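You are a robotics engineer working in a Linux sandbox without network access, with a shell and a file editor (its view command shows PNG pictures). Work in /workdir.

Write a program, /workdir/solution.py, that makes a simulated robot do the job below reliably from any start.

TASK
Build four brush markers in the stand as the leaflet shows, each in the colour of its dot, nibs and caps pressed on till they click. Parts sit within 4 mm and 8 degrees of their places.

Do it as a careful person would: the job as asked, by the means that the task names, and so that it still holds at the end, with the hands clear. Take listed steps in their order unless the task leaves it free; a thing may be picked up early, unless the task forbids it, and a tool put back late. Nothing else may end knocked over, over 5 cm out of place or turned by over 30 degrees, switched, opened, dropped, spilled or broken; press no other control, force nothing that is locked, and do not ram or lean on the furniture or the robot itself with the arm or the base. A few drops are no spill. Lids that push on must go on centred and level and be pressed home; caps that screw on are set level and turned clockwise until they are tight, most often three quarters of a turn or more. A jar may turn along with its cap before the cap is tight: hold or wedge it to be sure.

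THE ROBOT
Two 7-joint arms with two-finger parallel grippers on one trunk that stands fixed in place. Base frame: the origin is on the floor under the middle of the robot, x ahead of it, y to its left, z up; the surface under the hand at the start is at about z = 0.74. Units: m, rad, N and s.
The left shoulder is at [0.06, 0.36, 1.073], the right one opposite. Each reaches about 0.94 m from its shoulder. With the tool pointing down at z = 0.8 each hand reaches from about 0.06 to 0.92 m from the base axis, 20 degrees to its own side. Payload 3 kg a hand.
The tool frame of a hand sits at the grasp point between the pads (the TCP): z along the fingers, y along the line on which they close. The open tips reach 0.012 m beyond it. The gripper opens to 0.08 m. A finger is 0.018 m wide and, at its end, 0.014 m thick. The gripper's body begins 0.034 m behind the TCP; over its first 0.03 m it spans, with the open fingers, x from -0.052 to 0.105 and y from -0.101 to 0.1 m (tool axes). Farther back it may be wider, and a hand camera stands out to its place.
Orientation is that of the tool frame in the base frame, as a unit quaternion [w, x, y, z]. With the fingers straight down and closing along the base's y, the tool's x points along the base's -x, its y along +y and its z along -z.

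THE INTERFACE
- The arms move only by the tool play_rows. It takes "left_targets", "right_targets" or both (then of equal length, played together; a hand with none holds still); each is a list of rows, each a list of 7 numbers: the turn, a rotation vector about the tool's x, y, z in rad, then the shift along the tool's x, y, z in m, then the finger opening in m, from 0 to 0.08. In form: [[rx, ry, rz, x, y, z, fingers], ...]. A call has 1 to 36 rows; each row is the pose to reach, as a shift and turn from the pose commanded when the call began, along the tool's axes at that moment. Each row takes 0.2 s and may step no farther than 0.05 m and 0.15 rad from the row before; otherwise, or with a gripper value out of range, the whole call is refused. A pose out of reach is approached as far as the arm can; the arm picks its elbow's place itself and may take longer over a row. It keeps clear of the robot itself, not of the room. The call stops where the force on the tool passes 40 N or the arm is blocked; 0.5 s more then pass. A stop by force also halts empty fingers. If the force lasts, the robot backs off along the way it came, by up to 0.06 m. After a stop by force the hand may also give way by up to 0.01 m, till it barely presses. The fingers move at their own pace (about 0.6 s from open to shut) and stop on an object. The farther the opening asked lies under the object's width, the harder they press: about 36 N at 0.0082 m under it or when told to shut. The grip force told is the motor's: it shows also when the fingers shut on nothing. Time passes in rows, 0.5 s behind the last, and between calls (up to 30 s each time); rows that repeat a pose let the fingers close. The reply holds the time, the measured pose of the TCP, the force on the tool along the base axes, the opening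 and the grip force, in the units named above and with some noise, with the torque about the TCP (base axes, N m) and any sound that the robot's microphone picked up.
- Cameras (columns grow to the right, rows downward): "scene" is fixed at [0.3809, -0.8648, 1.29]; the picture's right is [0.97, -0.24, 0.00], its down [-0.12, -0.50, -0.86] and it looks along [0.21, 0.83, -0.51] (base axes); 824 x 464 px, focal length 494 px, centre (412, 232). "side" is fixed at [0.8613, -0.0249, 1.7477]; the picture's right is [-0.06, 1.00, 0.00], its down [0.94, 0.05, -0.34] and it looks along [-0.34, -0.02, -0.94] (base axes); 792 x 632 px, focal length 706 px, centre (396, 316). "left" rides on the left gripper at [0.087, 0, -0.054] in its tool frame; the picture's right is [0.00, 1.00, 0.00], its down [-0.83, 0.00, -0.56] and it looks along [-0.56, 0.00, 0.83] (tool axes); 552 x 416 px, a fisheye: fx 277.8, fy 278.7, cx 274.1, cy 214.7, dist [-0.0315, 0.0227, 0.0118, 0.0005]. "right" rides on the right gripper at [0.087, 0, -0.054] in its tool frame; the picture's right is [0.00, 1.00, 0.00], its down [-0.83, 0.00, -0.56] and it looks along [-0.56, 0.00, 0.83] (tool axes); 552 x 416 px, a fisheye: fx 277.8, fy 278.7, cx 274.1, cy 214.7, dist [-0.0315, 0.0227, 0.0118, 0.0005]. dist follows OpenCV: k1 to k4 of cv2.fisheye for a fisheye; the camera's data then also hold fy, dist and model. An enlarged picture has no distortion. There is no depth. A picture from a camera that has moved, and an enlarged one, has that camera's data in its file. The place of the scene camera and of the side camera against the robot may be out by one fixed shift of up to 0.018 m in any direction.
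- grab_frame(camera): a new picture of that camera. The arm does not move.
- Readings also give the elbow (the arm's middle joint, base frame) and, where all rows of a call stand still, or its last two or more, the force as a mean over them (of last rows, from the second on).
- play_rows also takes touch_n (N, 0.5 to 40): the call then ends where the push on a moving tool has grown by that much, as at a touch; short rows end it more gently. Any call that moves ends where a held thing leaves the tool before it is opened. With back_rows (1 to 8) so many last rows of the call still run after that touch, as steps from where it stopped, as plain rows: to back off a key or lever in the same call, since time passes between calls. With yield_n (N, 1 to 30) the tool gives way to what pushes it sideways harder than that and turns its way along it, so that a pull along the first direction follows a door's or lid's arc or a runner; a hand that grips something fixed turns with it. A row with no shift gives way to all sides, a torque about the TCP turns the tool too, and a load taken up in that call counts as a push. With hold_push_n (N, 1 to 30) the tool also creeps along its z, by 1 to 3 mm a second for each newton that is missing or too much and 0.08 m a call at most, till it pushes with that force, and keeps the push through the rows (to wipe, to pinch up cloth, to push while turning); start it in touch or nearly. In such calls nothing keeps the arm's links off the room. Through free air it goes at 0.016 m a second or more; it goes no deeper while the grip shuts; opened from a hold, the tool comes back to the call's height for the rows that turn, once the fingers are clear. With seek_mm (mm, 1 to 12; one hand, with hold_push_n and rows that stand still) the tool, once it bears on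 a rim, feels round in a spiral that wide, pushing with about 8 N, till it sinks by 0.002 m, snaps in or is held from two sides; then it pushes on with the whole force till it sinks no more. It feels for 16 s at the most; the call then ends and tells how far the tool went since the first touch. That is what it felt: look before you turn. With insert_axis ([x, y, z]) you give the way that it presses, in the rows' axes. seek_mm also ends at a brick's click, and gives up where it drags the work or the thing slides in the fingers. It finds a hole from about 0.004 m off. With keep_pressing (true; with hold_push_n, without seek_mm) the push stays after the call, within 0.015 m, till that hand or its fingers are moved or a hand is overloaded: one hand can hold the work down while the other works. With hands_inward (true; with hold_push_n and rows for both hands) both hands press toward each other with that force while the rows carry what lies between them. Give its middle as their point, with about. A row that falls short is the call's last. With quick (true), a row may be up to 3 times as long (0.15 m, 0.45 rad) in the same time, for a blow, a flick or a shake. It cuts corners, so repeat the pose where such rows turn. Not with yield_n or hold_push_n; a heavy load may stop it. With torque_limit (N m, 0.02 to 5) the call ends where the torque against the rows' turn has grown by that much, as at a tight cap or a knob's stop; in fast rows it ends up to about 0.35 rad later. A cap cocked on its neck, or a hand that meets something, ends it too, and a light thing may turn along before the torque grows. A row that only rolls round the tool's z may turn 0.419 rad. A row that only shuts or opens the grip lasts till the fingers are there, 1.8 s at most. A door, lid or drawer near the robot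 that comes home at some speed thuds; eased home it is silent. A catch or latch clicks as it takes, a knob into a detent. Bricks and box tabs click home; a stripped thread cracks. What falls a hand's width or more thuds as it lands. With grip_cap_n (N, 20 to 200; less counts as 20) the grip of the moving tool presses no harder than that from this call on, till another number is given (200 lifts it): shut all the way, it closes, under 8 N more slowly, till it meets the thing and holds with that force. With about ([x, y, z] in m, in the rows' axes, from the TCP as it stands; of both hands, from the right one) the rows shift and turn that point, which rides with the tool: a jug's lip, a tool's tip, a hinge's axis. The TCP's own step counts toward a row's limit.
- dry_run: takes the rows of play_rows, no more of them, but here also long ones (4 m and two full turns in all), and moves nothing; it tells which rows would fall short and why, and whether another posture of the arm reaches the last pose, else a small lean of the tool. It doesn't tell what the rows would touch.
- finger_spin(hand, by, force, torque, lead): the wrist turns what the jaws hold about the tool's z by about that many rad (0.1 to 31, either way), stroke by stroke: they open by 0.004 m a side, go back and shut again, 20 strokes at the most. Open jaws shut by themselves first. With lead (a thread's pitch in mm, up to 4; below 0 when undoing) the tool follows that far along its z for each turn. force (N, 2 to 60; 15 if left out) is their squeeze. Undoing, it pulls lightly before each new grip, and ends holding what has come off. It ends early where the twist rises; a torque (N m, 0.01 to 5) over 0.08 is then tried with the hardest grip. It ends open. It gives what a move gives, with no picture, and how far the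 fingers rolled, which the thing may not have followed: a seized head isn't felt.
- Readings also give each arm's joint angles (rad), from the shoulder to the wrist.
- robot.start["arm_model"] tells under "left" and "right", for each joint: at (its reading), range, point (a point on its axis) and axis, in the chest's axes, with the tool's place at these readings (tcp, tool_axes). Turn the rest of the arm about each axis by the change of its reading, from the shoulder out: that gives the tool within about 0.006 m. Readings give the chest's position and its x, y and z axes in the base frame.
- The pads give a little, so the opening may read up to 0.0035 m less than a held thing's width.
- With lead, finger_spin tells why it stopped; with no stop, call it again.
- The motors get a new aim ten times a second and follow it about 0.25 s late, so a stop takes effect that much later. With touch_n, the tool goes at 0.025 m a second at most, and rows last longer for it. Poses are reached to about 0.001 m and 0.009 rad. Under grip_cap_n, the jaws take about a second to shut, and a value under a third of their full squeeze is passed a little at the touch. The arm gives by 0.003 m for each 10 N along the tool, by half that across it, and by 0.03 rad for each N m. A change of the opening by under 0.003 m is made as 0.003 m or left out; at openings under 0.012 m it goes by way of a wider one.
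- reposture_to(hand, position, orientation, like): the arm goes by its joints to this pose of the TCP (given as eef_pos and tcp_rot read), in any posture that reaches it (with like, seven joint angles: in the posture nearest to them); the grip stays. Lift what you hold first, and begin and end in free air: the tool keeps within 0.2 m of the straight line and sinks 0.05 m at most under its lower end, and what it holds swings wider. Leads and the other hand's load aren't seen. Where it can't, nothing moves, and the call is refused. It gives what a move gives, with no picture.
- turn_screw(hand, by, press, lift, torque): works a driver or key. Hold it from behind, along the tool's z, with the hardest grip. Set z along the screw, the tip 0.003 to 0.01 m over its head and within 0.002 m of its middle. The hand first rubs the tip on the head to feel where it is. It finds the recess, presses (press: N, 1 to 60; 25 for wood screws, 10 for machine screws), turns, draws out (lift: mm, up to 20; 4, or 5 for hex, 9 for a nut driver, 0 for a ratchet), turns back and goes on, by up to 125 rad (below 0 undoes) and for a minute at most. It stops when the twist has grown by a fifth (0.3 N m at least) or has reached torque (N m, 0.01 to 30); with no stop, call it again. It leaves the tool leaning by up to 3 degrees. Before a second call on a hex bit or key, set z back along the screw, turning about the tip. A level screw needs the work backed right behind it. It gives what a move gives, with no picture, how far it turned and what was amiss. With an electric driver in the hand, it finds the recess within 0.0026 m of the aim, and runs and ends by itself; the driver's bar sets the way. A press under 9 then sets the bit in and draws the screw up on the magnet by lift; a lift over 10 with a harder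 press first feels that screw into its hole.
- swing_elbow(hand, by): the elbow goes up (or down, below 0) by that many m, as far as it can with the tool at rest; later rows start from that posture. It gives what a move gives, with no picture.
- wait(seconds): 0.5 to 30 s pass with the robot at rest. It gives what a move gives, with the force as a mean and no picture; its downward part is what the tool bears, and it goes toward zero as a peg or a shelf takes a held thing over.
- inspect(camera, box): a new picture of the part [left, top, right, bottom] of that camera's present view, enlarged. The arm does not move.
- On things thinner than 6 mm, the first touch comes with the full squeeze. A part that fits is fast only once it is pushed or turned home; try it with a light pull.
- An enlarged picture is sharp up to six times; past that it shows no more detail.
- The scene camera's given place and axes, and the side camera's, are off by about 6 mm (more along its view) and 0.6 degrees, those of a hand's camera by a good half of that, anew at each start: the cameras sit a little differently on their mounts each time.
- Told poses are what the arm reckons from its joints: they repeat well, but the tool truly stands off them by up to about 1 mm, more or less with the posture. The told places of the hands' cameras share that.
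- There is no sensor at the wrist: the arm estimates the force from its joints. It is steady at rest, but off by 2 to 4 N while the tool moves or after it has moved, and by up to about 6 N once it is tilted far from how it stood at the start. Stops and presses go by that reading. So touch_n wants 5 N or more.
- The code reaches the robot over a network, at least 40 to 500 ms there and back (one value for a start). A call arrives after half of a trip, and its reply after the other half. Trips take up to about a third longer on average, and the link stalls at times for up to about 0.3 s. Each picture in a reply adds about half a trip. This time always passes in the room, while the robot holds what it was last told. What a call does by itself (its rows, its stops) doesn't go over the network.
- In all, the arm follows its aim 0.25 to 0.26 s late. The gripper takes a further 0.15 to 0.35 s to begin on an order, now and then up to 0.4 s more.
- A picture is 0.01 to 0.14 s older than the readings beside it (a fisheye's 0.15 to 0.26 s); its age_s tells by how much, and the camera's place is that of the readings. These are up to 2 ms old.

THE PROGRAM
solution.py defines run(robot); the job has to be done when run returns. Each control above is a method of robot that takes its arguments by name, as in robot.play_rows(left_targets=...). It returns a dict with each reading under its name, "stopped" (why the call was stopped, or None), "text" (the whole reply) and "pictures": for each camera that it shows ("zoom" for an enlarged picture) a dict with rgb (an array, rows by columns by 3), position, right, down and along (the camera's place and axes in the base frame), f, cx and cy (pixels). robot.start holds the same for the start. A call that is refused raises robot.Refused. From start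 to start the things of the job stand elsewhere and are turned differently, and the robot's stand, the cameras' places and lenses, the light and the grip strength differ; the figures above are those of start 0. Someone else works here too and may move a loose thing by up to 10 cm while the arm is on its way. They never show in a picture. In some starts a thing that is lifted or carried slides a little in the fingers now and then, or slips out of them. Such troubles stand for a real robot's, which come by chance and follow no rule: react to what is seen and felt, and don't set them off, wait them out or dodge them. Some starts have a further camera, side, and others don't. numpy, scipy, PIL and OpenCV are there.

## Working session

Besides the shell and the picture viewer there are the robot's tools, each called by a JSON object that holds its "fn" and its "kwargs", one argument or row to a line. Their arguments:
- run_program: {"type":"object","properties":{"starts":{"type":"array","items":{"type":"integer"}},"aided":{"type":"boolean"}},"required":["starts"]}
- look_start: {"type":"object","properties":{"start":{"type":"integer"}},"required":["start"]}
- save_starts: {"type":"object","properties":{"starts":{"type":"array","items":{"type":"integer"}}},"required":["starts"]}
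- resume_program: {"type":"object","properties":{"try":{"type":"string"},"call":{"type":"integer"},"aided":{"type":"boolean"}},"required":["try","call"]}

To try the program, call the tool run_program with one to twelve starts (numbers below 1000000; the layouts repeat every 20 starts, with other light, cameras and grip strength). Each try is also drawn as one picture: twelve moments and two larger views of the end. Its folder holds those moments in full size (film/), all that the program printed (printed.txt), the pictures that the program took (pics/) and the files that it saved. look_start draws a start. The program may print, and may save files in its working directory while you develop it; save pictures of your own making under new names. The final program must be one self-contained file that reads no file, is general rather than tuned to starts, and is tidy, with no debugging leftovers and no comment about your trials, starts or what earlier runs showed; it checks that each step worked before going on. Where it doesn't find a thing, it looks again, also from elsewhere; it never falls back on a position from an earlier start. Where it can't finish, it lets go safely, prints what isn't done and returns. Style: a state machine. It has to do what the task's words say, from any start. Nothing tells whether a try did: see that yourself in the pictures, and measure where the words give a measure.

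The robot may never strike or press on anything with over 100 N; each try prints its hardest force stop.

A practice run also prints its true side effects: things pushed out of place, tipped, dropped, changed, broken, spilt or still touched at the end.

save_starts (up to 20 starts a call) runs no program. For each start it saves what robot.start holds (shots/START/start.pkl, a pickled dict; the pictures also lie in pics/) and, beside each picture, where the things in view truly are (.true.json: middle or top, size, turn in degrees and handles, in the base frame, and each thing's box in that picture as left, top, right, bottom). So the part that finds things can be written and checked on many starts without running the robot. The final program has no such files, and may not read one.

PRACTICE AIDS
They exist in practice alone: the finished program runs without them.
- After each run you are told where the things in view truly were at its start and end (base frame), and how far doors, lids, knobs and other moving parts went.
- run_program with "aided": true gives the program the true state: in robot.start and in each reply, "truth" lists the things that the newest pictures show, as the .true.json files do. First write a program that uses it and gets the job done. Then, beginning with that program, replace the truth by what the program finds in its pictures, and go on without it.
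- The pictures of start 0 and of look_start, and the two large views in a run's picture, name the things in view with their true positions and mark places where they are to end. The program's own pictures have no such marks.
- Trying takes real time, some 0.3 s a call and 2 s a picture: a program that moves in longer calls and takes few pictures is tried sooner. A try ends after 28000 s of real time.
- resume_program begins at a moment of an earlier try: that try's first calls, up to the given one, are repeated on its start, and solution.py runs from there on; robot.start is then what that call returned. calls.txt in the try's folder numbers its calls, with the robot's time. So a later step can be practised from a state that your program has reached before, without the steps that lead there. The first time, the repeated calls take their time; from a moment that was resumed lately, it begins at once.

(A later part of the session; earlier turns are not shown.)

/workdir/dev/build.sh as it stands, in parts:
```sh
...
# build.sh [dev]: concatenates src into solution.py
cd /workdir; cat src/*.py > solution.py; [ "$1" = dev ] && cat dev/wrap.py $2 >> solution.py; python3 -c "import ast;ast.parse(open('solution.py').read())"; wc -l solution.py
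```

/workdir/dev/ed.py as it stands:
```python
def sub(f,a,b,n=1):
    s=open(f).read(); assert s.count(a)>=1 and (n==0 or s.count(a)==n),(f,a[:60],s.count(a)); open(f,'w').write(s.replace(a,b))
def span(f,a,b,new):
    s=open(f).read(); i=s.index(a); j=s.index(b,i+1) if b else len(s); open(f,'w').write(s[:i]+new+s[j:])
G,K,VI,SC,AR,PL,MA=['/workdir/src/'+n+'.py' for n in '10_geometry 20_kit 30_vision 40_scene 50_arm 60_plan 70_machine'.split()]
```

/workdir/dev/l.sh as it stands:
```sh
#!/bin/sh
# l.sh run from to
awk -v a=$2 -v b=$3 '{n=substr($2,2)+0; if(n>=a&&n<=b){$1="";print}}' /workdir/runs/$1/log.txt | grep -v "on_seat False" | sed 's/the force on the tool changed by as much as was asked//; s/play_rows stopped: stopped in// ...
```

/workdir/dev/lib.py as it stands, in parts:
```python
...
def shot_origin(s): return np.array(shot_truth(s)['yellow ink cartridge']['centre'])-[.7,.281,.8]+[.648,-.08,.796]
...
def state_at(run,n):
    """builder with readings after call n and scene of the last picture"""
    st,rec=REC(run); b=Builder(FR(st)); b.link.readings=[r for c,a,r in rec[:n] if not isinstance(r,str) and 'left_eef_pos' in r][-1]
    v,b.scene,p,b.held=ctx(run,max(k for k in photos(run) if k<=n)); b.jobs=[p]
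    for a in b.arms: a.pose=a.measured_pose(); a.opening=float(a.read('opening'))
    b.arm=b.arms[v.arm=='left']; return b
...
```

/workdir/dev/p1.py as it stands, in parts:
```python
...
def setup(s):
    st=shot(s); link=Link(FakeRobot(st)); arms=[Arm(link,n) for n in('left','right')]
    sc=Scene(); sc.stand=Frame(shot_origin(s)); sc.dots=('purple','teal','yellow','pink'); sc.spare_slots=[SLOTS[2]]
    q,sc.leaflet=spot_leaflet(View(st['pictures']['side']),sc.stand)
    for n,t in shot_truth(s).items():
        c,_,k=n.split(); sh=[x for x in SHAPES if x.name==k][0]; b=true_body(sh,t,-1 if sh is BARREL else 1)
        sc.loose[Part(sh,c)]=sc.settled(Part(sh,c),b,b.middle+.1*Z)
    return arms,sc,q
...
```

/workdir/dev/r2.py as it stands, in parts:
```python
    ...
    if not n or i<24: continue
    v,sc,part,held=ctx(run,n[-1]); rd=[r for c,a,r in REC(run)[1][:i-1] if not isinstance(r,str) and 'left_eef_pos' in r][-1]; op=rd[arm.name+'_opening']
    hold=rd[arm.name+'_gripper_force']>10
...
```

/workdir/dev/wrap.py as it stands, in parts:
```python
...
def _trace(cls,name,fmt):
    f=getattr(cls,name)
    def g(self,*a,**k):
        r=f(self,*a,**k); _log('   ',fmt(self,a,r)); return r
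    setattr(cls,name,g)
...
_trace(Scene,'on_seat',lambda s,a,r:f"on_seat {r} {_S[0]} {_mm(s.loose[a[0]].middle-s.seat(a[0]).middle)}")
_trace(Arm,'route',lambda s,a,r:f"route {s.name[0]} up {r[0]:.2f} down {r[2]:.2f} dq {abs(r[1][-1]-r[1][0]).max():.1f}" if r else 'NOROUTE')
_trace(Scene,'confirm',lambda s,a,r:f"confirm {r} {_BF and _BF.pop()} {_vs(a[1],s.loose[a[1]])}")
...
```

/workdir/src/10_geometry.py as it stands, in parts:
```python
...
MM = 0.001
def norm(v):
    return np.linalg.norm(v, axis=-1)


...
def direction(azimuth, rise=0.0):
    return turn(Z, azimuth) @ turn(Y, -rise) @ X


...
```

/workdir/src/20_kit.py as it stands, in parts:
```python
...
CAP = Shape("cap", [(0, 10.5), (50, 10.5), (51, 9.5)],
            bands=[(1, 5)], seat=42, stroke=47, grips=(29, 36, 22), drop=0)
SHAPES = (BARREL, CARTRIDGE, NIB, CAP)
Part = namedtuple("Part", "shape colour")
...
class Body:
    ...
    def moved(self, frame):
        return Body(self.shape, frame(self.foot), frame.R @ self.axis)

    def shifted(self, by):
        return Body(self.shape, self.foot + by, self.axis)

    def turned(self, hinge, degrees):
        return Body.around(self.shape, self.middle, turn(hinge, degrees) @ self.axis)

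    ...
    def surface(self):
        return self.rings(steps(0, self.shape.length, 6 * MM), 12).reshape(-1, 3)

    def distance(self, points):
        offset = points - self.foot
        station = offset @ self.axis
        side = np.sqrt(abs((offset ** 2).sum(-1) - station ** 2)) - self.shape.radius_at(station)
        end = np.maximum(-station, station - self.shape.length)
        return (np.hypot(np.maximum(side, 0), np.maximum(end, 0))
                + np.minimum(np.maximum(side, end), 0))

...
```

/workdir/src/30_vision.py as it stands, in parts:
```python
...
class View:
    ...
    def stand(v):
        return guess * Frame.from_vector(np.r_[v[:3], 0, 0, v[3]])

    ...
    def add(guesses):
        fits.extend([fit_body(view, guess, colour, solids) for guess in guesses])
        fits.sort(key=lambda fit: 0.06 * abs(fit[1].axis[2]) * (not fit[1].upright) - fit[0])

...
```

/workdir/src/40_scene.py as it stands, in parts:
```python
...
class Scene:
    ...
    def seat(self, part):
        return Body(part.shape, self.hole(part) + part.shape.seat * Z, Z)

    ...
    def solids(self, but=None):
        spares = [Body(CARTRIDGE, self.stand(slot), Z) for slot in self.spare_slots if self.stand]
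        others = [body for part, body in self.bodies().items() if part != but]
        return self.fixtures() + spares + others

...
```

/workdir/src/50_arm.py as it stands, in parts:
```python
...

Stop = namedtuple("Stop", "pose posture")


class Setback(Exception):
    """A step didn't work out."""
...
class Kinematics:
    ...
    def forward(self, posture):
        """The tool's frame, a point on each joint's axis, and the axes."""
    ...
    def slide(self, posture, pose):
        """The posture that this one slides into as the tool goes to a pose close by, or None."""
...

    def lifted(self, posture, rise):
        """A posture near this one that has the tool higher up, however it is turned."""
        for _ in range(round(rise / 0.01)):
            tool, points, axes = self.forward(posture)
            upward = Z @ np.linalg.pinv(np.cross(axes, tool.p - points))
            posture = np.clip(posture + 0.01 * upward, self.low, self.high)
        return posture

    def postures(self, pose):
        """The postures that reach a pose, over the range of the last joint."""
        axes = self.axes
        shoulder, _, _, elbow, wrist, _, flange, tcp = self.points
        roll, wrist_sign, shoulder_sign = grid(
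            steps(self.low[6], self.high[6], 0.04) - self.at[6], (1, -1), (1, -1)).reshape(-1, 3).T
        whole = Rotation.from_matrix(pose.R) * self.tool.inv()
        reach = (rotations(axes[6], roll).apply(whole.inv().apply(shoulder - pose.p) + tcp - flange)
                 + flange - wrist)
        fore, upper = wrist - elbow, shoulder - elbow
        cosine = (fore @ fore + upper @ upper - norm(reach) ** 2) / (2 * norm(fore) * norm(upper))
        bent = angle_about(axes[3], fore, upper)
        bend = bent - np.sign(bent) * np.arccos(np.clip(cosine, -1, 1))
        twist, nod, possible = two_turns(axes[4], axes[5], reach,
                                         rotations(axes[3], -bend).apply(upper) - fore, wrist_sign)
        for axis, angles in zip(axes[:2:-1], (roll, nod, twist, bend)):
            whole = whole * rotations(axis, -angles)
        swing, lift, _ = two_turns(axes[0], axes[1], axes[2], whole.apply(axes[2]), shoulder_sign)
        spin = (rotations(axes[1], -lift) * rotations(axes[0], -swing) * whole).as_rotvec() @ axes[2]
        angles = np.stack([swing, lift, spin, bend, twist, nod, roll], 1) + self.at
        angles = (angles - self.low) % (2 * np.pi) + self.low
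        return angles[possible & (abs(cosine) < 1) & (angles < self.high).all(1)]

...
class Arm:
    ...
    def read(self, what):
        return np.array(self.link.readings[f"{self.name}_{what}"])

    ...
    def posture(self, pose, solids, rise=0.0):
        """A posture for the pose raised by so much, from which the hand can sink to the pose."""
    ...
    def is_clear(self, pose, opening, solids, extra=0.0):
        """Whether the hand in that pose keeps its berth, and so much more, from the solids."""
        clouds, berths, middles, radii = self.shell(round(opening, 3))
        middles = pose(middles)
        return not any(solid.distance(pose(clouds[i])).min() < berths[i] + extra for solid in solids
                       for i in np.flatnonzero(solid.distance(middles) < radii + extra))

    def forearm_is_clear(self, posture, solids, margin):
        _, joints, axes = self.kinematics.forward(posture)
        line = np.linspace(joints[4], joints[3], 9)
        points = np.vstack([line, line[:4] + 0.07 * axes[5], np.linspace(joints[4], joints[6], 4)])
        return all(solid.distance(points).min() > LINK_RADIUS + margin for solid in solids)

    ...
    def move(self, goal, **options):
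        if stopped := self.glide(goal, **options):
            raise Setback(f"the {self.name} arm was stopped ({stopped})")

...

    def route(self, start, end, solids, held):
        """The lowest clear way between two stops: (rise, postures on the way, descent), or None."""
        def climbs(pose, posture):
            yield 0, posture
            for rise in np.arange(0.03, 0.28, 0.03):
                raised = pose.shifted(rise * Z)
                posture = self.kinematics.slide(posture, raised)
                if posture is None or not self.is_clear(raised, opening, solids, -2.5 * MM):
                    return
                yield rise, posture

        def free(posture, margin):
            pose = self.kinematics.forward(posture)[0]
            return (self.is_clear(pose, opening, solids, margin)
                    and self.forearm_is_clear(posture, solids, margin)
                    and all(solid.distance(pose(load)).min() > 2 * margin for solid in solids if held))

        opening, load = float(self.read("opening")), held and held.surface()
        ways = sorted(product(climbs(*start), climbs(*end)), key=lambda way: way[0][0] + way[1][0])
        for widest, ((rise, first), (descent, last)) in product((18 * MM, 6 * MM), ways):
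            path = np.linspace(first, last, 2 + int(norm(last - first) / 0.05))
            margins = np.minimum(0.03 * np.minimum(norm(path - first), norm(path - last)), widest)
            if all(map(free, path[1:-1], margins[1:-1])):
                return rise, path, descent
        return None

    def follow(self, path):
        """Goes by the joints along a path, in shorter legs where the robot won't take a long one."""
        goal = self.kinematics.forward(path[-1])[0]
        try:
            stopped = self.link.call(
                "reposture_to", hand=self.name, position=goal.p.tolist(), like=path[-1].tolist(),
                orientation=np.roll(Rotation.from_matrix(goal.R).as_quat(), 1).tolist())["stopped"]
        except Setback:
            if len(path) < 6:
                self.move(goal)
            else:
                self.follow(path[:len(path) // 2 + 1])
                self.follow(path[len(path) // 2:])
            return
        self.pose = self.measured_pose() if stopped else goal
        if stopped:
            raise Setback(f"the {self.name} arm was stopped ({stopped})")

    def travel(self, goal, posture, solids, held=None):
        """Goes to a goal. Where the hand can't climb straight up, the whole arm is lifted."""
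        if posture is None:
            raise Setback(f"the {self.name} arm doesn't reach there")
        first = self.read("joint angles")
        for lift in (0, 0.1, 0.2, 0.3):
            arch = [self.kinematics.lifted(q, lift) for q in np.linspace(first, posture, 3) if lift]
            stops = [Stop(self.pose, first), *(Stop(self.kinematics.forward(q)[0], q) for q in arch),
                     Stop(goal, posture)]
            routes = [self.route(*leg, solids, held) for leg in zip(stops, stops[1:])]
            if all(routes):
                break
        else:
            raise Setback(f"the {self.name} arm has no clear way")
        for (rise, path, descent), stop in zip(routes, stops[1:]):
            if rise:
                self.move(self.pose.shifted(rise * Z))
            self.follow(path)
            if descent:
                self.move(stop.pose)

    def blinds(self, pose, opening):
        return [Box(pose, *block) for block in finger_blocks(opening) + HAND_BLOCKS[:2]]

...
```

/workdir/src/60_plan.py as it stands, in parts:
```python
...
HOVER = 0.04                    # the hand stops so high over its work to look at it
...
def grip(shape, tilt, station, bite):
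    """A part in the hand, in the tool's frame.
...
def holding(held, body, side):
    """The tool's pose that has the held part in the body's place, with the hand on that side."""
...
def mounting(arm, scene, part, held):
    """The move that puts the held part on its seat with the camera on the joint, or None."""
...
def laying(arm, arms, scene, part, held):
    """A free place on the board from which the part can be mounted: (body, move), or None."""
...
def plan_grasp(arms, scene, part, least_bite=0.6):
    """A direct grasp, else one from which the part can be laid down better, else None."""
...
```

```bash
cd /workdir; sh dev/l.sh 016_start23 69 84; echo; sh dev/l.sh 016_start44 424 476
```

```text
 #69 confirm True pu.bar98 vs truth [0.9, -0.1, 1.3] 0deg| #69 REACH_DOWN| #70 sink short 0.0 F [0.0, -1.4, 1.9]| #70 GRASP| #72  row 5 (left hand): the held thing left the tool; the commanded pose is now the heard: None F [-0.8, -3.4, 1.0]| #72 RECOVER purple barrel the left arm was stopped (stopped in row 5 (left hand): the held thing left the tool; the commanded pose is now the measure| #72 LOCATE| #72 SEARCH| #72 route l up 0.00 down 0.00 dq 0.4| #74 l saw pi.bar97 ye.car84 ye.bar96 te.bar94 pu.car82 pu.bar97 vs truth [-0.1, -0.2, 1.3] 0deg| #74 LOCATE| #74 route l up 0.00 down 0.00 dq 0.5| #76 l saw pi.bar99 ye.car65 pu.bar97 vs truth [0.4, -0.1, 1.3] 0deg| #76 CHOOSE| #76 APPROACH| #77 route l up 0.00 down 0.00 dq 0.5| #80 confirm True pu.bar98 vs truth [0.5, -0.3, 1.3] 0deg| #80 REACH_DOWN| #81 sink short 0.0 F [0.7, -4.0, 1.1]| #81 GRASP| #83 left got tilt 50.0 st 47.0 bite 12.0 y 0.0 open 0.0185 q [0.2, 0.6, 0.1, 1.9, 0.1, 1.3, 0.2]| #83 CARRY| #83 route l up 0.09 down 0.21 dq 1.7|

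 #424 right got tilt 90.0 st 25.0 bite 9.0 y 0.0 open 0.0197 q [0.5, 0.5, -0.3, 2.2, 0.3, 0.5, -1.9]| #424 CARRY| #424 LAY_DOWN| #424 NOROUTE| #424 route r up 0.00 down 0.00 dq 0.3| #424 route r up 0.00 down 0.00 dq 1.2| #424 route r up 0.09 down 0.00 dq 2.1| #424 route r up 0.00 down 0.00 dq 0.3| #428 refused reposture_to| #429 refused reposture_to| #432 refused reposture_to| #436 sink short 0.0 F [0.6, 0.0, 1.7]| #438 LOCATE| #438 NOROUTE| #438 route r up 0.00 down 0.00 dq 0.3| #438 route r up 0.00 down 0.00 dq 1.2| #438 route r up 0.00 down 0.00 dq 1.2| #438 route r up 0.00 down 0.00 dq 0.4| #443 r saw te.cap97 vs truth [0.6, -0.2, -0.5] 0deg| #443 CHOOSE| #443 APPROACH| #444 route r up 0.00 down 0.00 dq 0.5| #447 confirm True te.cap96 vs truth [0.3, -0.0, -0.5] 0deg| #447 REACH_DOWN| #448 sink short 0.0 F [-0.4, -0.5, 0.6]| #448 GRASP| #450 right got tilt 57.0 st 22.0 bite 9.0 y -0.0 open 0.0199 q [0.1, 0.2, 0.3, 2.6, 0.2, 0.9, 0.2]| #450 CARRY| #450 NOROUTE| #450 route r up 0.00 down 0.00 dq 0.3| #450 route r up 0.00 down 0.03 dq 1.2| #450 route r up 0.06 down 0.24 dq 1.3| #450 route r up 0.00 down 0.00 dq 0.2| #453  row 2 (right hand): the force on the tool passed its limit at 52 N (the reading heard: None F [2.0, -1.1, -1.2]| #453 RECOVER teal cap the right arm was stopped (stopped in row 2 (right hand): the force on the tool passed its limit at 52 N (the readings are from| #453 CARRY| #453 route r up 0.06 down 0.24 dq 1.3| #456 ALIGN| #458 held 0.97 tilt 57.8 st 21.5 bite 6.7 y 0.1 vs truth [1.7, 0.6, 0.5] -0deg| #458 seat 0.81 [0.3, 0.5, -0.8] held-seat [1.5, -0.1, 40.8]| #460 held 0.97 tilt 58.1 st 21.8 bite 7.2 y 0.0 vs truth [0.7, 0.3, 0.7] -0deg| #460 seat 0.9 [0.8, 0.2, -0.4] held-seat [-0.8, -0.1, 3.7]| #461 INSERT| #462 sink short 0.0 F [-0.6, -0.6, 7.5]|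 #462 PRESS| #463 play_rows stopped: None heard: snap F [0.7, -1.0, 13.3]| #464 RELEASE| #466 CHECK| #467 on_seat True 0.9 [0.0, -0.4, 0.1]| #467 NEXT_PART yellow cap| #467 LOCATE| #467 route r up 0.00 down 0.06 dq 1.4| #470 r saw ye.cap99 vs truth [0.8, -0.1, -0.5] 0deg| #470 CHOOSE| #470 APPROACH| #471 NOROUTE| #471 route r up 0.00 down 0.00 dq 0.3| #471 NOROUTE| #471 NOROUTE| #471 route r up 0.00 down 0.00 dq 0.4| #471 route r up 0.00 down 0.00 dq 0.6| #471 NOROUTE| #471 NOROUTE| #471 route r up 0.00 down 0.00 dq 0.6| #471 route r up 0.00 down 0.00 dq 0.8| #471 route r up 0.00 down 0.00 dq 2.2| #471 NOROUTE| #471 route r up 0.00 down 0.00 dq 0.8| #471 RECOVER yellow cap the right arm has no clear way| #471 LOCATE| #471 route r up 0.00 down 0.00 dq 0.5| #473 r saw ye.cap99 vs truth [0.4, -0.2, -0.5] 0deg| #473 CHOOSE| #473 APPROACH| #473 NOROUTE| #473 route r up 0.00 down 0.00 dq 0.3| #473 NOROUTE| #473 NOROUTE| #473 route r up 0.00 down 0.00 dq 0.4| #473 route r up 0.00 down 0.00 dq 0.6| #473 route r up 0.21 down 0.00 dq 2.0| #473 NOROUTE| #473 route r up 0.00 down 0.00 dq 0.6| #473 route r up 0.00 down 0.00 dq 0.8| #473 route r up 0.00 down 0.00 dq 2.2| #473 route r up 0.00 down 0.00 dq 2.7| #473 route r up 0.00 down 0.00 dq 0.8|
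```

```bash
cd /workdir && cat dev/lib.py | head -40; python3 - <<'E'
import pickle,numpy as np
st,rec=pickle.load(open('runs/016_start44/rec.pkl','rb'))
print(np.round(st['arm_model']['right']['range'],2).tolist())
for i in range(448,457):
    n,k,d=rec[i]
    print(i+1,n,{a:(np.round(v,2).tolist() if a in('like','position') else (len(v),np.round(v[-1],3).tolist()) if 'targets' in a else '') for a,v in k.items() if a not in('orientation','hand')})
    if isinstance(d,dict): print('    ',d['clock'],d['right_eef_pos'],np.round(d['right_joint angles'],2).tolist(),d['right_elbow'],d['right_contact_force'])
print(rec[452][2]['stopped']); print(rec[452][2]['left_eef_pos'],rec[452][2]['left_elbow'])
E
```

```text
import glob,pickle,time,sys,json,os
for _f in sorted(glob.glob('/workdir/src/*.py')): exec(compile(open(_f).read(),_f,'exec'))
np.set_printoptions(precision=4,suppress=True,linewidth=170)
def L(run,tag): return pickle.load(open(f'{run}/{tag}.pkl','rb'))
def truth(run): return {t['name']:t for t in pickle.load(open(f'{run}/start.pkl','rb'))['truth']}
def true_origin(run): return np.array(truth(run)['yellow ink cartridge']['centre'])-[.7,.281,.8]+[.648,-.08,.796]
def tile(ims,cols,path='out/a.jpg',h=None):
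    if h: ims=[cv2.resize(np.clip(i,0,255).astype(np.uint8),(int(i.shape[1]*h/i.shape[0]),h),interpolation=cv2.INTER_AREA) for i in ims]
    rows=[np.hstack(ims[i:i+cols]) for i in range(0,len(ims),cols)]; W=max(r.shape[1] for r in rows)
    cv2.imwrite(path,np.clip(np.vstack([np.pad(r,((0,0),(0,W-r.shape[1]),(0,0))) for r in rows]),0,255).astype(np.uint8)[...,::-1])
def cal(run,h): return [Frame(*f) for f in pickle.load(open('out/cal.pkl','rb'))[run,h]]
def V(run,tag,h=None):
    h=h or ('left' if 'left' in tag or tag in('rack','holder') else 'right')
    return View(L(run,tag)[0],cal(run,h)[1])

def draw(view,bodies,im=None,solids=(),col=(0,255,0),k=1):
    im=cv2.resize(np.clip(view.rgb,0,255).astype(np.uint8),None,fx=k,fy=k) if im is None else im
    for b in bodies:
        p=b.contour(view.camera.p)[0]; p=p[view.shows(p,[b,*solids])]
        for u in view.project(p): cv2.circle(im,tuple(np.round(((u+.5)*k-.5)*16).astype(int).tolist()),12,col,-1,cv2.LINE_AA,4)
    return im
def drawbox(view,boxes,im=None,k=1,col=(0,255,0)):
    im=cv2.resize(np.clip(view.rgb,0,255).astype(np.uint8),None,fx=k,fy=k,interpolation=cv2.INTER_CUBIC) if im is None else im
    for b in boxes:
        c=b.frame(np.array(list(product((-1,1),repeat=3)))*b.half)
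        if view.camera.local(c)[:,2].min()<.01: continue
        u=np.round(((view.project(c)+.5)*k-.5)*16).astype(int)
        for i in range(8):
            for j in (1,2,4):
                if not i&j: cv2.line(im,tuple(u[i].tolist()),tuple(u[i|j].tolist()),col,1,cv2.LINE_AA,4)
    return im
def shot(s): return pickle.load(open(f'shots/{s}/start.pkl','rb'))
def shot_truth(s):
    T={}
    for f in glob.glob(f'shots/{s}/pics/*.true.json')+glob.glob(f'shots/{s+20}/pics/*.true.json')+glob.glob(f'shots/{s+40}/pics/*.true.json'):
        for t in json.load(open(f))['things']: T[t['name']]=t
    return T
def shot_origin(s): return np.array(shot_truth(s)['yellow ink cartridge']['centre'])-[.7,.281,.8]+[.648,-.08,.796]
@lru_cache(4)
def REC(run): return pickle.load(open(glob.glob(f'/workdir/runs/{run}')[0]+'/rec.pkl','rb'))
[[-2.86, 2.86], [-1.73, 1.73], [-2.86, 2.86], [0.1, 3.04], [-2.86, 2.86], [-0.58, 3.12], [-3.65, 2.08]]
449 play_rows {'right_targets': (4, [0.0, 0.0, 0.0, 0.0, 0.0, 0.0, 0.0])}
     818.9 [0.3459, -0.223, 0.7685] [0.09, 0.34, 0.25, 2.59, 0.15, 0.77, 0.22] [0.2378, -0.323, 1.3442] [-0.4, -0.5, 0.5]
450 play_rows {'right_targets': (6, [0.0, 0.0, 0.0, 0.022, 0.0, -0.034, 0.0])}
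     820.7 [0.3458, -0.223, 0.8082] [0.08, 0.21, 0.27, 2.61, 0.18, 0.88, 0.21] [0.203, -0.3269, 1.365] [1.3, -0.7, -2.1]
451 reposture_to {'position': [0.34, -0.22, 0.91], 'like': [0.09, -0.13, 0.29, 2.65, 0.19, 1.11, 0.21]}
     838.4 [0.3434, -0.2233, 0.9078] [0.1, -0.13, 0.29, 2.65, 0.18, 1.1, 0.21] [0.094, -0.333, 1.3969] [1.3, -1.2, -1.3]
452 reposture_to {'position': [0.33, -0.24, 0.8], 'like': [1.27, 0.14, -0.88, 2.84, 0.9, 0.58, -0.04]}
     841.1 [0.3303, -0.245, 0.7985] [1.21, 0.13, -0.82, 2.84, 0.88, 0.57, -0.03] [0.151, -0.2899, 1.379] [1.4, 0.0, -0.4]
453 play_rows {'right_targets': (2, [0.0, -0.0, 0.0, -0.01, -0.003, 0.028, 0.0])}
     842.4 [0.3282, -0.2426, 0.7739] [1.17, 0.27, -0.72, 2.79, 1.07, 0.59, -0.16] [0.1671, -0.2492, 1.361] [2.0, -1.1, -1.2]
454 play_rows {'right_targets': (3, [0.0, 0.0, 0.0, 0.021, 0.006, -0.056, 0.0])}
     853.3 [0.3281, -0.2429, 0.8335] [1.17, -0.11, -0.89, 2.91, 0.43, 0.56, 0.33] [0.1249, -0.37, 1.3929] [1.3, -0.1, -0.7]
455 reposture_to {'position': [0.49, -0.11, 1.19], 'like': [2.52, 1.15, -1.98, 2.53, 1.14, 0.45, -0.16]}
     858.0 [0.4923, -0.1081, 1.1874] [2.52, 1.15, -1.98, 2.53, 1.13, 0.45, -0.15] [-0.1189, -0.1381, 1.2322] [1.1, -0.6, -0.9]
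456 play_rows {'right_targets': (10, [0.0, 0.0, -0.0, 0.201, 0.0, 0.131, 0.0])}
     860.6 [0.493, -0.1085, 0.9467] [2.28, 1.24, -1.32, 2.48, 2.21, 0.22, -0.73] [-0.0779, -0.0759, 1.156] [0.7, 0.1, 2.4]
457 play_rows {'right_targets': (1, [0.0, 0.0, 0.0, 0.0, 0.0, 0.0, 0.0])}
     861.5 [0.4929, -0.1085, 0.947] [2.28, 1.24, -1.32, 2.48, 2.21, 0.22, -0.73] [-0.0779, -0.0759, 1.156] [0.5, -0.1, 2.4]
stopped in row 2 (right hand): the force on the tool passed its limit at 52 N (the readings are from after the stop); the commanded pose is now the measured one
[0.3298, 0.5604, 1.1128] [-0.093, 0.3362, 1.3599]
```

```bash
cd /workdir && sed -n 40,200p dev/lib.py; python3 - <<'E'
import pickle,numpy as np
st,rec=pickle.load(open('runs/016_start44/rec.pkl','rb'))
last=None
for i,(n,k,d) in enumerate(rec):
    if isinstance(d,dict) and 'ctx' in d and d['ctx']['state']=='check':
        c=d['ctx']; a=c['arm']; print(i+1,c['part'],a,np.round(d[a+'_joint angles'],2).tolist(),d[a+'_elbow'])
E
```

```text
def REC(run): return pickle.load(open(glob.glob(f'/workdir/runs/{run}')[0]+'/rec.pkl','rb'))
SH={s.name:s for s in SHAPES}
def ctx(run,n):
    """n = call number as in log (#n is the picture just taken)"""
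    c,a,r=REC(run)[1][n-1]; assert c=='inspect',c
    x=r['ctx']; p=r['pictures']['zoom']; F=lambda f:f and Frame(*f); B=lambda b:b and Body(SH[b[0]],b[1],b[2]); P=lambda p:p and Part(SH[p[0]],p[1])
    v=View({**p,'rgb':cv2.imdecode(p['rgb'],1)},F(x['corr'])); v.tool=v.told*F(x['mount']).inverse(); v.blinds=Arm.blinds(None,v.tool,x['opening'])
    s=Scene(); s.stand=F(x['stand']); s.leaflet=F(x['leaflet']); s.dots=x['dots']; s.loose={P(k):B(b) for k,b in x['loose'].items()}; s.mounted={P(k) for k in x['mounted']}; s.spare_slots=x['spare']
    v.truth={t['name']:t for t in r.get('truth') or []}; v.state=x['state']; v.arm=x['arm']
    return v,s,P(x['part']),B(x['held'])
def photos(run,state=None): return [i+1 for i,(c,a,r) in enumerate(REC(run)[1]) if c=='inspect' and not isinstance(r,str) and (state is None or r['ctx']['state'] in state)]
def residuals(v,b,colour,solids,size=700,gain=8):
    px=1/v.scale(b.middle); P,T,O,Gl=b.contour(v.camera.p,3*px,[s for s in solids if isinstance(s,Body) and s.distance(b.surface()).min()<.008]); seen=v.shows(P,solids); u,nr=v.normals(P,T,O)
    def ce(sp):
        like=lambda o:sample(v.likeness(colour),sp+o*nr[:,None])
        return np.maximum(np.maximum(np.max([like(-1.5),like(-3),.7*like(-max(5,1.8*MM/px))],0),Gl)-.85*like(3),0)
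    e,f=v.edges(u,nr,max(.8e-3/px,1.5),ce)
    c=(u.min(0)+u.max(0))/2; h=(u.max(0)-u.min(0)).max()/2+20; k=size/2/h; M=np.array([[k,0,-k*(c[0]-h)],[0,k,-k*(c[1]-h)]])
    im=cv2.warpAffine((255*(np.clip(v.rgb,0,255)/255)**.7).astype(np.uint8),M,(size,size),flags=cv2.INTER_CUBIC); t=lambda p:tuple(((p*k+M[:,2])*16).round().astype(int).tolist())
    for a,b_,s,ff in zip(u,e,seen,f):
        if s: cv2.circle(im,t(a),24,(0,255,0) if ff else (255,0,255),-1,cv2.LINE_AA,4)
        if s and ff: cv2.line(im,t(a),t(a+gain*(b_-a)),(255,0,0),1,cv2.LINE_AA,4)
    return im
class FR:
    class Refused(Exception): pass
    def __init__(s,st): s.start=st
def state_at(run,n):
    """builder with readings after call n and scene of the last picture"""
    st,rec=REC(run); b=Builder(FR(st)); b.link.readings=[r for c,a,r in rec[:n] if not isinstance(r,str) and 'left_eef_pos' in r][-1]
    v,b.scene,p,b.held=ctx(run,max(k for k in photos(run) if k<=n)); b.jobs=[p]
    for a in b.arms: a.pose=a.measured_pose(); a.opening=float(a.read('opening'))
    b.arm=b.arms[v.arm=='left']; return b
def nearest(arm,pose,op,solids,k=4):
    return sorted((round(float(s.distance(pose(c)).min())*1e3,1),j,s.shape.name if isinstance(s,Body) else str(i)) for i,s in enumerate(solids) for j,c in enumerate(arm.shell(round(op,3))[0]))[:k]
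def track(run,name,a,b):
    return [(i+1,r.get('clock'),t['centre'],t['yaw']) for i,(c,_,r) in enumerate(REC(run)[1]) if a<=i+1<=b and not isinstance(r,str) for t in r.get('truth') or [] if all(w in t['name'] for w in name.split())]Traceback (most recent call last):
  File "<stdin>", line 6, in <module>
KeyError: 'left_joint angles'
```

```bash
cd /workdir; python3 - <<'E'
import pickle,numpy as np
st,rec=pickle.load(open('runs/016_start44/rec.pkl','rb'))
last=None
for i,(n,k,d) in enumerate(rec):
    if isinstance(d,dict) and 'left_eef_pos' in d: last=d
    if isinstance(d,dict) and 'ctx' in d and d['ctx']['state']=='check':
        c=d['ctx']; a=c['arm']; print(i+1,c['part'],a,np.round(last[a+'_joint angles'],2).tolist(),last[a+'_elbow'])
E
```

```text
91 ('barrel', 'purple') left [1.97, 1.12, -1.06, 1.99, 0.24, 0.16, 1.17] [0.009, 0.0541, 1.175]
112 ('barrel', 'teal') left [1.99, 1.04, -1.06, 2.18, 0.24, 0.03, 1.13] [0.006, 0.0631, 1.1968]
132 ('barrel', 'yellow') left [2.09, 1.18, -1.02, 2.27, 0.94, -0.11, 0.61] [-0.031, 0.0569, 1.154]
156 ('barrel', 'pink') left [2.02, 1.08, -1.0, 2.19, 1.92, -0.03, -0.48] [-0.0069, 0.0602, 1.183]
178 ('cartridge', 'purple') left [2.11, 1.3, -1.22, 1.95, 0.88, 0.34, 0.68] [-0.0342, 0.053, 1.1321]
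199 ('cartridge', 'teal') left [2.16, 1.25, -1.21, 2.12, 1.05, 0.24, 0.49] [-0.049, 0.0609, 1.145]
225 ('cartridge', 'yellow') left [2.19, 1.23, -1.2, 2.22, 1.34, 0.2, 0.19] [-0.056, 0.0649, 1.151]
244 ('cartridge', 'pink') left [2.21, 1.24, -1.22, 2.31, 1.66, 0.22, -0.14] [-0.0631, 0.067, 1.149]
276 ('nib', 'purple') right [2.15, 1.07, -1.29, 2.53, 2.41, 0.26, -1.09] [-0.0309, -0.0749, 1.204]
323 ('nib', 'teal') right [2.25, 1.34, -1.23, 2.44, 2.33, 0.24, -0.73] [-0.076, -0.0669, 1.1189]
356 ('nib', 'yellow') right [2.0, 0.86, -1.05, 2.24, 2.21, -0.1, -0.95] [0.015, -0.0881, 1.2481]
385 ('nib', 'pink') right [2.04, 0.89, -1.03, 2.38, 1.04, -0.12, 0.28] [-0.0012, -0.0851, 1.2391]
413 ('cap', 'purple') right [2.15, 1.06, -1.3, 2.53, 2.41, 0.26, -1.11] [-0.0321, -0.0771, 1.208]
467 ('cap', 'teal') right [2.27, 1.4, -1.22, 2.45, 2.36, 0.25, -0.71] [-0.084, -0.068, 1.1011]
505 ('cap', 'yellow') right [2.03, 0.88, -1.08, 2.26, 2.14, -0.09, -0.87] [0.007, -0.0879, 1.2451]
557 ('cap', 'pink') right [2.07, 0.98, -1.03, 2.36, 1.16, -0.2, 0.25] [-0.0162, -0.0752, 1.2119]
```

```bash
cd /workdir && cat dev/p1.py; sed -n 1,25p dev/p2.py; python3 - <<'E'
exec(open('dev/lib.py').read())
print([(s,shot_origin(s)[:2].round(2).tolist()) for s in range(20)])
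b=state_at('016_start44',447); sc=b.scene
for arm in b.arms:
  for col in ('pink','teal'):
    part=Part(CAP,col)
    for tilt in (57,50,43,36):
        held=grip(CAP,tilt,.022,.007); o=[]
        for yaw in (0,16,40,55,-16,-40,-55):
            pose=holding(held,sc.seat(part),sc.stand.R@direction(180+yaw)); q=arm.posture(pose,[],.09)
            o.append('   -     ' if q is None else f'{q[0]:4.1f},{q[2]:4.1f}')
        print(arm.name[0],col,tilt,' | '.join(o))
E
```

```text
exec(open('dev/lib.py').read())
class FakeRobot:
    class Refused(Exception): pass
    def __init__(s,st): s.start=st
def true_body(sh,t,sign):
    ax=Z if t['tilt']==0 else direction(t['yaw']+sign*90,90-t['tilt'])
    return Body.around(sh,np.array(t['centre']),ax)
def setup(s):
    st=shot(s); link=Link(FakeRobot(st)); arms=[Arm(link,n) for n in('left','right')]
    sc=Scene(); sc.stand=Frame(shot_origin(s)); sc.dots=('purple','teal','yellow','pink'); sc.spare_slots=[SLOTS[2]]
    q,sc.leaflet=spot_leaflet(View(st['pictures']['side']),sc.stand)
    for n,t in shot_truth(s).items():
        c,_,k=n.split(); sh=[x for x in SHAPES if x.name==k][0]; b=true_body(sh,t,-1 if sh is BARREL else 1)
        sc.loose[Part(sh,c)]=sc.settled(Part(sh,c),b,b.middle+.1*Z)
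    return arms,sc,q
def trial(arms,sc,p):
    b=sc.loose[p]; arms=sorted(arms,key=lambda a:norm(a.shoulder-b.middle)); t=time.time(); tag=''
    pl=plan_grasp(arms,sc,p)
    if not pl:
        if o:=hindrance(arms,sc,p,[k for k in sc.loose if k!=p]): return f'HIND({time.time()-t:.0f}s)'
        if o:=plan_squaring(arms,sc,p): return f'SQ{skew_of(o[1]):.0f}({time.time()-t:.0f}s)'
        if sv:=plan_shove(arms,sc,p): return f'SHOVE{norm(sv[2])*1e3:.0f}@{degrees_between(sv[2],b.axis):.0f}({time.time()-t:.0f}s)'
        pl=plan_grasp(arms,sc,p,0); tag='WEAK'
        if not pl: return f'FAIL({time.time()-t:.0f}s)'
    arm,held,mv=pl; m=mounting(arm,sc,p,held)
    tilt=np.degrees(np.arctan2(-held.axis[0],-held.axis[2])); spin=np.degrees(np.arcsin(mv.pose.R[2,1]))
    return tag+arm.name[0]+(f"{spin:.0f}" if abs(spin)>1 else '')+('' if m else '*')+'E'*int(skew_of(held)>80)
if __name__=='__main__':
  for s in map(int,sys.argv[1:]):
    arms,sc,q=setup(s); out=[]; t0=time.time()
    for sh in SHAPES:
        for c in sc.dots:
            p=Part(sh,c); b=sc.loose[p]; t=time.time()
            if sh in (NIB,CAP):
                o=[trial(arms,sc,p)]
                if abs(b.axis[2])<.01: sc.loose[p]=b.turned(Z,180); o.append(trial(arms,sc,p))
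                out.append(','.join(o))
            del sc.loose[p]; sc.mounted.add(p)
        out.append('|')
    l=sc.stand.inverse()*sc.leaflet; print(s,' '.join(out),f'{time.time()-t0:.0f}s leaf {q:.2f}',l.p[:2].round(2),np.degrees(l.rotvec()[2]).round())
src=open('dev/p1.py').read().split("if __name__")[0]; exec(src)
RGB=dict(pink=(240,100,150),yellow=(230,200,30),teal=(20,160,130),purple=(130,60,190))
def sketch(sc,p,title,R=.11,N=300):
    b=sc.loose[p]; P=grid(np.linspace(R,-R,N),np.linspace(R,-R,N))[:,:,0].reshape(-1,3)+b.middle
    h=np.nanmax(sc.floors(P),0)-sc.stand.p[2]; im=np.repeat(np.interp(h,[-.056,-.044,-.04,-.03,0],[60,120,160,200,255])[:,None],3,1)
    im[sc.fixtures()[-1].distance(P)<0]=(200,200,255)
    for k,o in sc.bodies().items():
        Q=P.copy(); Q[:,2]=o.middle[2]+(0 if o.upright else ((P-o.middle)[:,:2]@o.axis[:2])/(o.axis[:2]@o.axis[:2])*o.axis[2]); im[o.distance(Q)<0]=RGB[k.colour]
    im=im.reshape(N,N,3).astype(np.uint8); cv2.putText(im,title,(3,15),0,.5,(255,80,80),1); cv2.putText(im,str(b.middle[:2].round(2)),(3,N-5),0,.5,(255,80,80),1); return im
def case(s,c,sh,flip):
    arms,sc,q=setup(s); p=Part(SH[sh],c)
    for k in [Part(x,y) for x in SHAPES for y in sc.dots]:
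        if k==p: break
        del sc.loose[k]; sc.mounted.add(k)
    if flip: sc.loose[p]=sc.loose[p].turned(Z,180)
    return sorted(arms,key=lambda a:norm(a.shoulder-sc.loose[p].middle)),sc,p
if __name__=='__main__':
    C=[(14,'yellow','cap',0),(16,'teal','nib',1),(19,'purple','nib',0),(1,'yellow','nib',0),(2,'purple','nib',1),(9,'purple','nib',0),(10,'purple','nib',0),(11,'yellow','nib',0),(18,'pink','nib',0),(17,'pink','nib',1),(3,'purple','nib',1),(0,'yellow','nib',1),(4,'pink','nib',0),(8,'pink','nib',0),(12,'pink','nib',0)]
    tile([sketch(*case(*c)[1:],str(c)) for c in C],5)
[(0, [0.65, -0.08]), (1, [0.65, -0.08]), (2, [0.5, 0.02]), (3, [0.6, -0.03]), (4, [0.5, -0.08]), (5, [0.65, 0.12]), (6, [0.6, 0.12]), (7, [0.55, 0.02]), (8, [0.65, 0.02]), (9, [0.6, -0.08]), (10, [0.6, 0.12]), (11, [0.6, -0.08]), (12, [0.6, 0.07]), (13, [0.6, 0.07]), (14, [0.7, 0.07]), (15, [0.5, 0.02]), (16, [0.7, -0.03]), (17, [0.65, 0.07]), (18, [0.55, -0.03]), (19, [0.6, 0.07])]
r pink 57  2.2,-1.2 |  1.7,-1.0 | -0.9, 1.5 |  0.7,-0.0 |  2.3,-1.4 |  2.1,-1.3 |  2.1,-1.3
r pink 50  2.2,-1.2 |  2.1,-1.2 | -0.8, 1.4 |  0.4, 0.3 |  2.2,-1.4 |  2.1,-1.3 |  2.0,-1.3
r pink 43  2.2,-1.3 |  1.8,-0.8 | -0.6, 1.1 |  0.5, 0.3 |  2.2,-1.3 |  2.0,-1.2 |  2.0,-1.2
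r pink 36  2.1,-1.3 |  2.0,-1.1 |  0.7, 0.1 | -0.4, 0.9 |  1.7,-1.0 |  1.9,-1.1 |  1.9,-1.2
r teal 57  2.3,-1.3 |  0.5, 0.0 | -1.3, 1.4 |  0.0, 0.4 |  2.3,-1.3 |  2.3,-1.4 |  2.2,-1.4
r teal 50  2.3,-1.4 |  2.2,-1.4 | -1.2, 1.5 |  0.4, 0.1 |  2.3,-1.3 |  2.2,-1.5 |  2.2,-1.4
r teal 43  2.0,-1.1 |  2.1,-1.4 |  0.6,-0.0 |  0.4, 0.2 |  2.3,-1.4 |  2.2,-1.5 |  2.1,-1.4
r teal 36  2.2,-1.4 |  1.6,-0.8 |  0.3, 0.4 |  0.5, 0.1 |  2.3,-1.5 |  2.2,-1.5 |  2.1,-1.4
l pink 57  2.0,-1.0 |  2.2,-1.4 |  2.2,-1.3 |  2.1,-1.3 |  1.7,-1.0 | -1.0, 1.5 |  0.8,-0.1
l pink 50  2.2,-1.2 |  2.2,-1.4 |  2.1,-1.3 |  2.1,-1.3 |  1.8,-1.2 | -0.8, 1.4 |  0.9,-0.1
l pink 43  2.2,-1.3 |  2.2,-1.4 |  2.0,-1.2 |  2.0,-1.3 |  1.9,-0.9 |  1.3,-0.5 |  0.9,-0.2
l pink 36  1.6,-0.9 |  1.8,-1.0 |  1.9,-1.1 |  1.9,-1.2 |  2.0,-1.1 |  0.6, 0.0 | -0.5, 1.0
l teal 57  2.1,-1.3 |  2.1,-1.2 |  2.0,-1.2 |  1.9,-1.3 |  2.1,-1.1 | -0.5, 1.3 |  1.7,-0.8
l teal 50  2.1,-1.2 |  2.0,-1.1 |  1.9,-1.1 |  1.9,-1.2 |  2.0,-1.0 | -0.4, 1.2 |  1.1,-0.2
l teal 43  1.7,-0.9 |  1.8,-0.9 |  1.9,-1.0 |  1.9,-1.2 |  2.0,-1.0 | -0.1, 0.8 |  1.1,-0.1
l teal 36  1.1,-0.2 |  1.5,-0.6 |  1.7,-0.9 |  1.8,-1.1 |  0.8,-0.0 |  1.1,-0.3 |  0.4, 0.4
```

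```bash
cd /workdir && python3 - <<'E'
exec(open('dev/ed.py').read())
span(AR,"    def lifted(self","    def postures(self",'''    def lifted(self, posture):
        """Postures from this one on that have the tool ever higher up, however it is turned."""
        for _ in range(40):
            tool, points, axes = self.forward(posture)
            yield Stop(tool, posture)
            upward = Z @ np.linalg.pinv(np.cross(axes, tool.p - points))
            posture = np.clip(posture + 0.02 * upward, self.low, self.high)

''')
span(AR,"    def route(self","    def follow(self",'''    def passes(self, posture, solids, held, margin):
        """Whether the hand, the forearm and the held part keep a margin from the solids."""
        pose = self.kinematics.forward(posture)[0]
        load = held and pose(held.surface())
        return (self.is_clear(pose, float(self.read("opening")), solids, margin)
                and self.forearm_is_clear(posture, solids, margin)
                and all(solid.distance(load).min() > 2 * margin for solid in solids if held))

    def leg(self, start, end, solids, held):
        """The lowest clear way from one stop to another, or None."""
        def climbs(pose, posture):
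            yield 0, posture
            for rise in np.arange(0.03, 0.28, 0.03):
                raised = pose.shifted(rise * Z)
                posture = self.kinematics.slide(posture, raised)
                if posture is None or not self.is_clear(raised, opening, solids, -2.5 * MM):
                    return
                yield rise, posture

        opening = float(self.read("opening"))
        ways = sorted(product(climbs(*start), climbs(*end)), key=lambda way: way[0][0] + way[1][0])
        for widest, ((rise, first), (descent, last)) in product((18 * MM, 6 * MM), ways):
            path = np.linspace(first, last, 2 + int(norm(last - first) / 0.05))
            margins = np.minimum(0.03 * np.minimum(norm(path - first), norm(path - last)), widest)
            if all(self.passes(posture, solids, held, margin)
                   for posture, margin in zip(path[1:-1], margins[1:-1])):
                return Leg(rise, path, descent, end.pose)
        return None

    def route(self, start, end, solids, held, height, depth=3):
        """The legs of a clear way, if need be through stops at that height or above, or None."""
        if leg := self.leg(start, end, solids, held):
            return [leg]
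        via = next((stop for stop in self.kinematics.lifted((start.posture + end.posture) / 2)
                    if stop.pose.p[2] > height and self.passes(stop.posture, solids, held, 0.04)), None)
        if not (via and depth):
            return None
        there = self.route(start, via, solids, held, height, depth - 1)
        onward = there and self.route(via, end, solids, held, height, depth - 1)
        return onward and there + onward

''')
span(AR,"    def travel(self","    def blinds(self",'''    def travel(self, goal, posture, solids, held=None):
        start, end = Stop(self.pose, self.read("joint angles")), Stop(goal, posture)
        height = max(self.pose.p[2], goal.p[2]) + 0.1
        legs = posture is not None and self.route(start, end, solids, held, height)
        if not legs:
            raise Setback(f"the {self.name} arm has no clear way")
        for leg in legs:
            if leg.rise:
                self.move(self.pose.shifted(leg.rise * Z))
            self.follow(leg.path)
            if leg.descent:
                self.move(leg.goal)

''')
sub(AR,'Stop = namedtuple("Stop", "pose posture")\n','Stop = namedtuple("Stop", "pose posture")\n# Straight up by the rise, by the joints along the path, and straight down to the goal.\nLeg = namedtuple("Leg", "rise path descent goal")\n')
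sub('dev/wrap.py',"_trace(Arm,'route'","_trace(Arm,'leg'")
E
cat > dev/r1.py <<'E'
# offline travel test: look -> grasp -> mount chains
src=open('dev/p1.py').read().split("if __name__")[0]; exec(src)
def put(arm,q,op):
    arm.link.readings=dict(arm.link.readings); arm.link.readings[arm.name+'_joint angles']=q; arm.link.readings[arm.name+'_opening']=op; arm.pose=arm.kinematics.forward(q)[0]
def go(arm,pose,q,sc,held,op,out):
    put(arm,arm.read('joint angles'),op); t=time.time()
    legs=arm.route(Stop(arm.pose,arm.read('joint angles')),Stop(pose,q),sc.solids(),held,max(arm.pose.p[2],pose.p[2])+.1)
    t=time.time()-t; out.append(('FAIL' if not legs else str(len(legs)))+(f'({t:.0f}s)' if t>3 else '')); put(arm,q,op)
for s in map(int,sys.argv[1:]):
  for flip in (0,1):
    arms,sc,q=setup(s); out=[]
    for sh in SHAPES:
        for c in sc.dots:
            p=Part(sh,c); b=sc.loose[p]
            if flip and sh.clicks and abs(b.axis[2])<.01: sc.loose[p]=b.turned(Z,180)
            A=sorted(arms,key=lambda a:norm(a.shoulder-b.middle))
            for _ in range(2):
                pl=(sh.clicks or not flip) and plan_grasp(A,sc,p)
                if not pl: break
                arm,held,mv=pl; go(arm,mv.pose.shifted(HOVER*Z),mv.posture,sc,None,mv.opening,out); del sc.loose[p]
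                m=mounting(arm,sc,p,held)
                if m:
                    drop=held.moved(m.pose).foot[2]-sc.seat(p).foot[2]
                    go(arm,m.pose.shifted((sh.stroke+HOVER-drop)*Z),m.posture,sc,held,.02,out)
                    put(arm,arm.kinematics.slide(m.posture,m.pose.shifted(.045*Z)),.03); break
                body,m=laying(arm,A,sc,p,held); go(arm,m.pose.shifted(HOVER*Z),m.posture,sc,held,.02,out); sc.loose[p]=body
            out.append(' '); sc.loose.pop(p,None); sc.mounted.add(p)
    print(s,''.join(out),flush=True)
E
(timeout 550 python3 dev/r1.py 4 15 > out/r1a.txt 2>&1 &) ; timeout 550 python3 dev/r1.py 2 7 18; sleep 5; cat out/r1a.txt
```

```text
Traceback (most recent call last):
  File "/workdir/dev/r1.py", line 25, in <module>
    put(arm,arm.kinematics.slide(m.posture,m.pose.shifted(.045*Z)),.03); break
    ~~~^^^^^^^^^^^^^^^^^^^^^^^^^^^^^^^^^^^^^^^^^^^^^^^^^^^^^^^^^^^^^^^^
  File "/workdir/dev/r1.py", line 4, in put
    arm.link.readings=dict(arm.link.readings); arm.link.readings[arm.name+'_joint angles']=q; arm.link.readings[arm.name+'_opening']=op; arm.pose=arm.kinematics.forward(q)[0]
                                                                                                                                                  ~~~~~~~~~~~~~~~~~~~~~~^^^
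  File "/workdir/src/50_arm.py", line 63, in forward
    turns = Rotation.from_rotvec(self.axes * (posture - self.at)[:, None]).as_matrix()
                                              ~~~~~~~~^~~~~~~~~
TypeError: unsupported operand type(s) for -: 'NoneType' and 'float'
```

```bash
cd /workdir && pkill -f r1.py; sed -i 's/put(arm,arm.kinematics.slide(m.posture,m.pose.shifted(.045\*Z)),.03); break/q=arm.kinematics.slide(m.posture,m.pose.shifted(.045*Z)); put(arm,m.posture if q is None else q,.03); out.append("?"*(q is None)); break/' dev/r1.py
(timeout 550 python3 dev/r1.py 4 15 > out/r1a.txt 2>&1 &) ; timeout 550 python3 dev/r1.py 2 7 18; sleep 5; cat out/r1a.txt
```

```text
2 11(6s) 11? 11 11 11 11 11 11 11 1113 21(4s) 11 11 21 11 2(6s)1(4s)11(9s) 
2           11(3s) 11 22 1111(4s) 2(3s)1(11s) 11 
7 11(4s) 11? 11 11 11 11 11 11 11 11(12s) 11 11 11 11 2(5s)112(19s) 11 
7         11 11 11 11 11 1111 11 11 
18 11(3s) 11(4s) 11(3s) 11 11 11 11 11 11 11 11  1112(13s) 11 11 11 
18         1111(3s)  2111(13s)  11 2(4s)2 11(4s) 11 
4 11(4s) 11(4s) 11(4s) 11 11 11 11 11 11 1111(13s) 11  11 11 11 11 
4         11  11  11 12(3s)22(15s) 22 1122(21s) 
15 11(5s) 11? 11 11 11 11 11 11  11 12(13s) 1111(7s) 11 11 11 11 
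15          1111(12s) 12(13s) 12(6s) 11 11 11 11 
```

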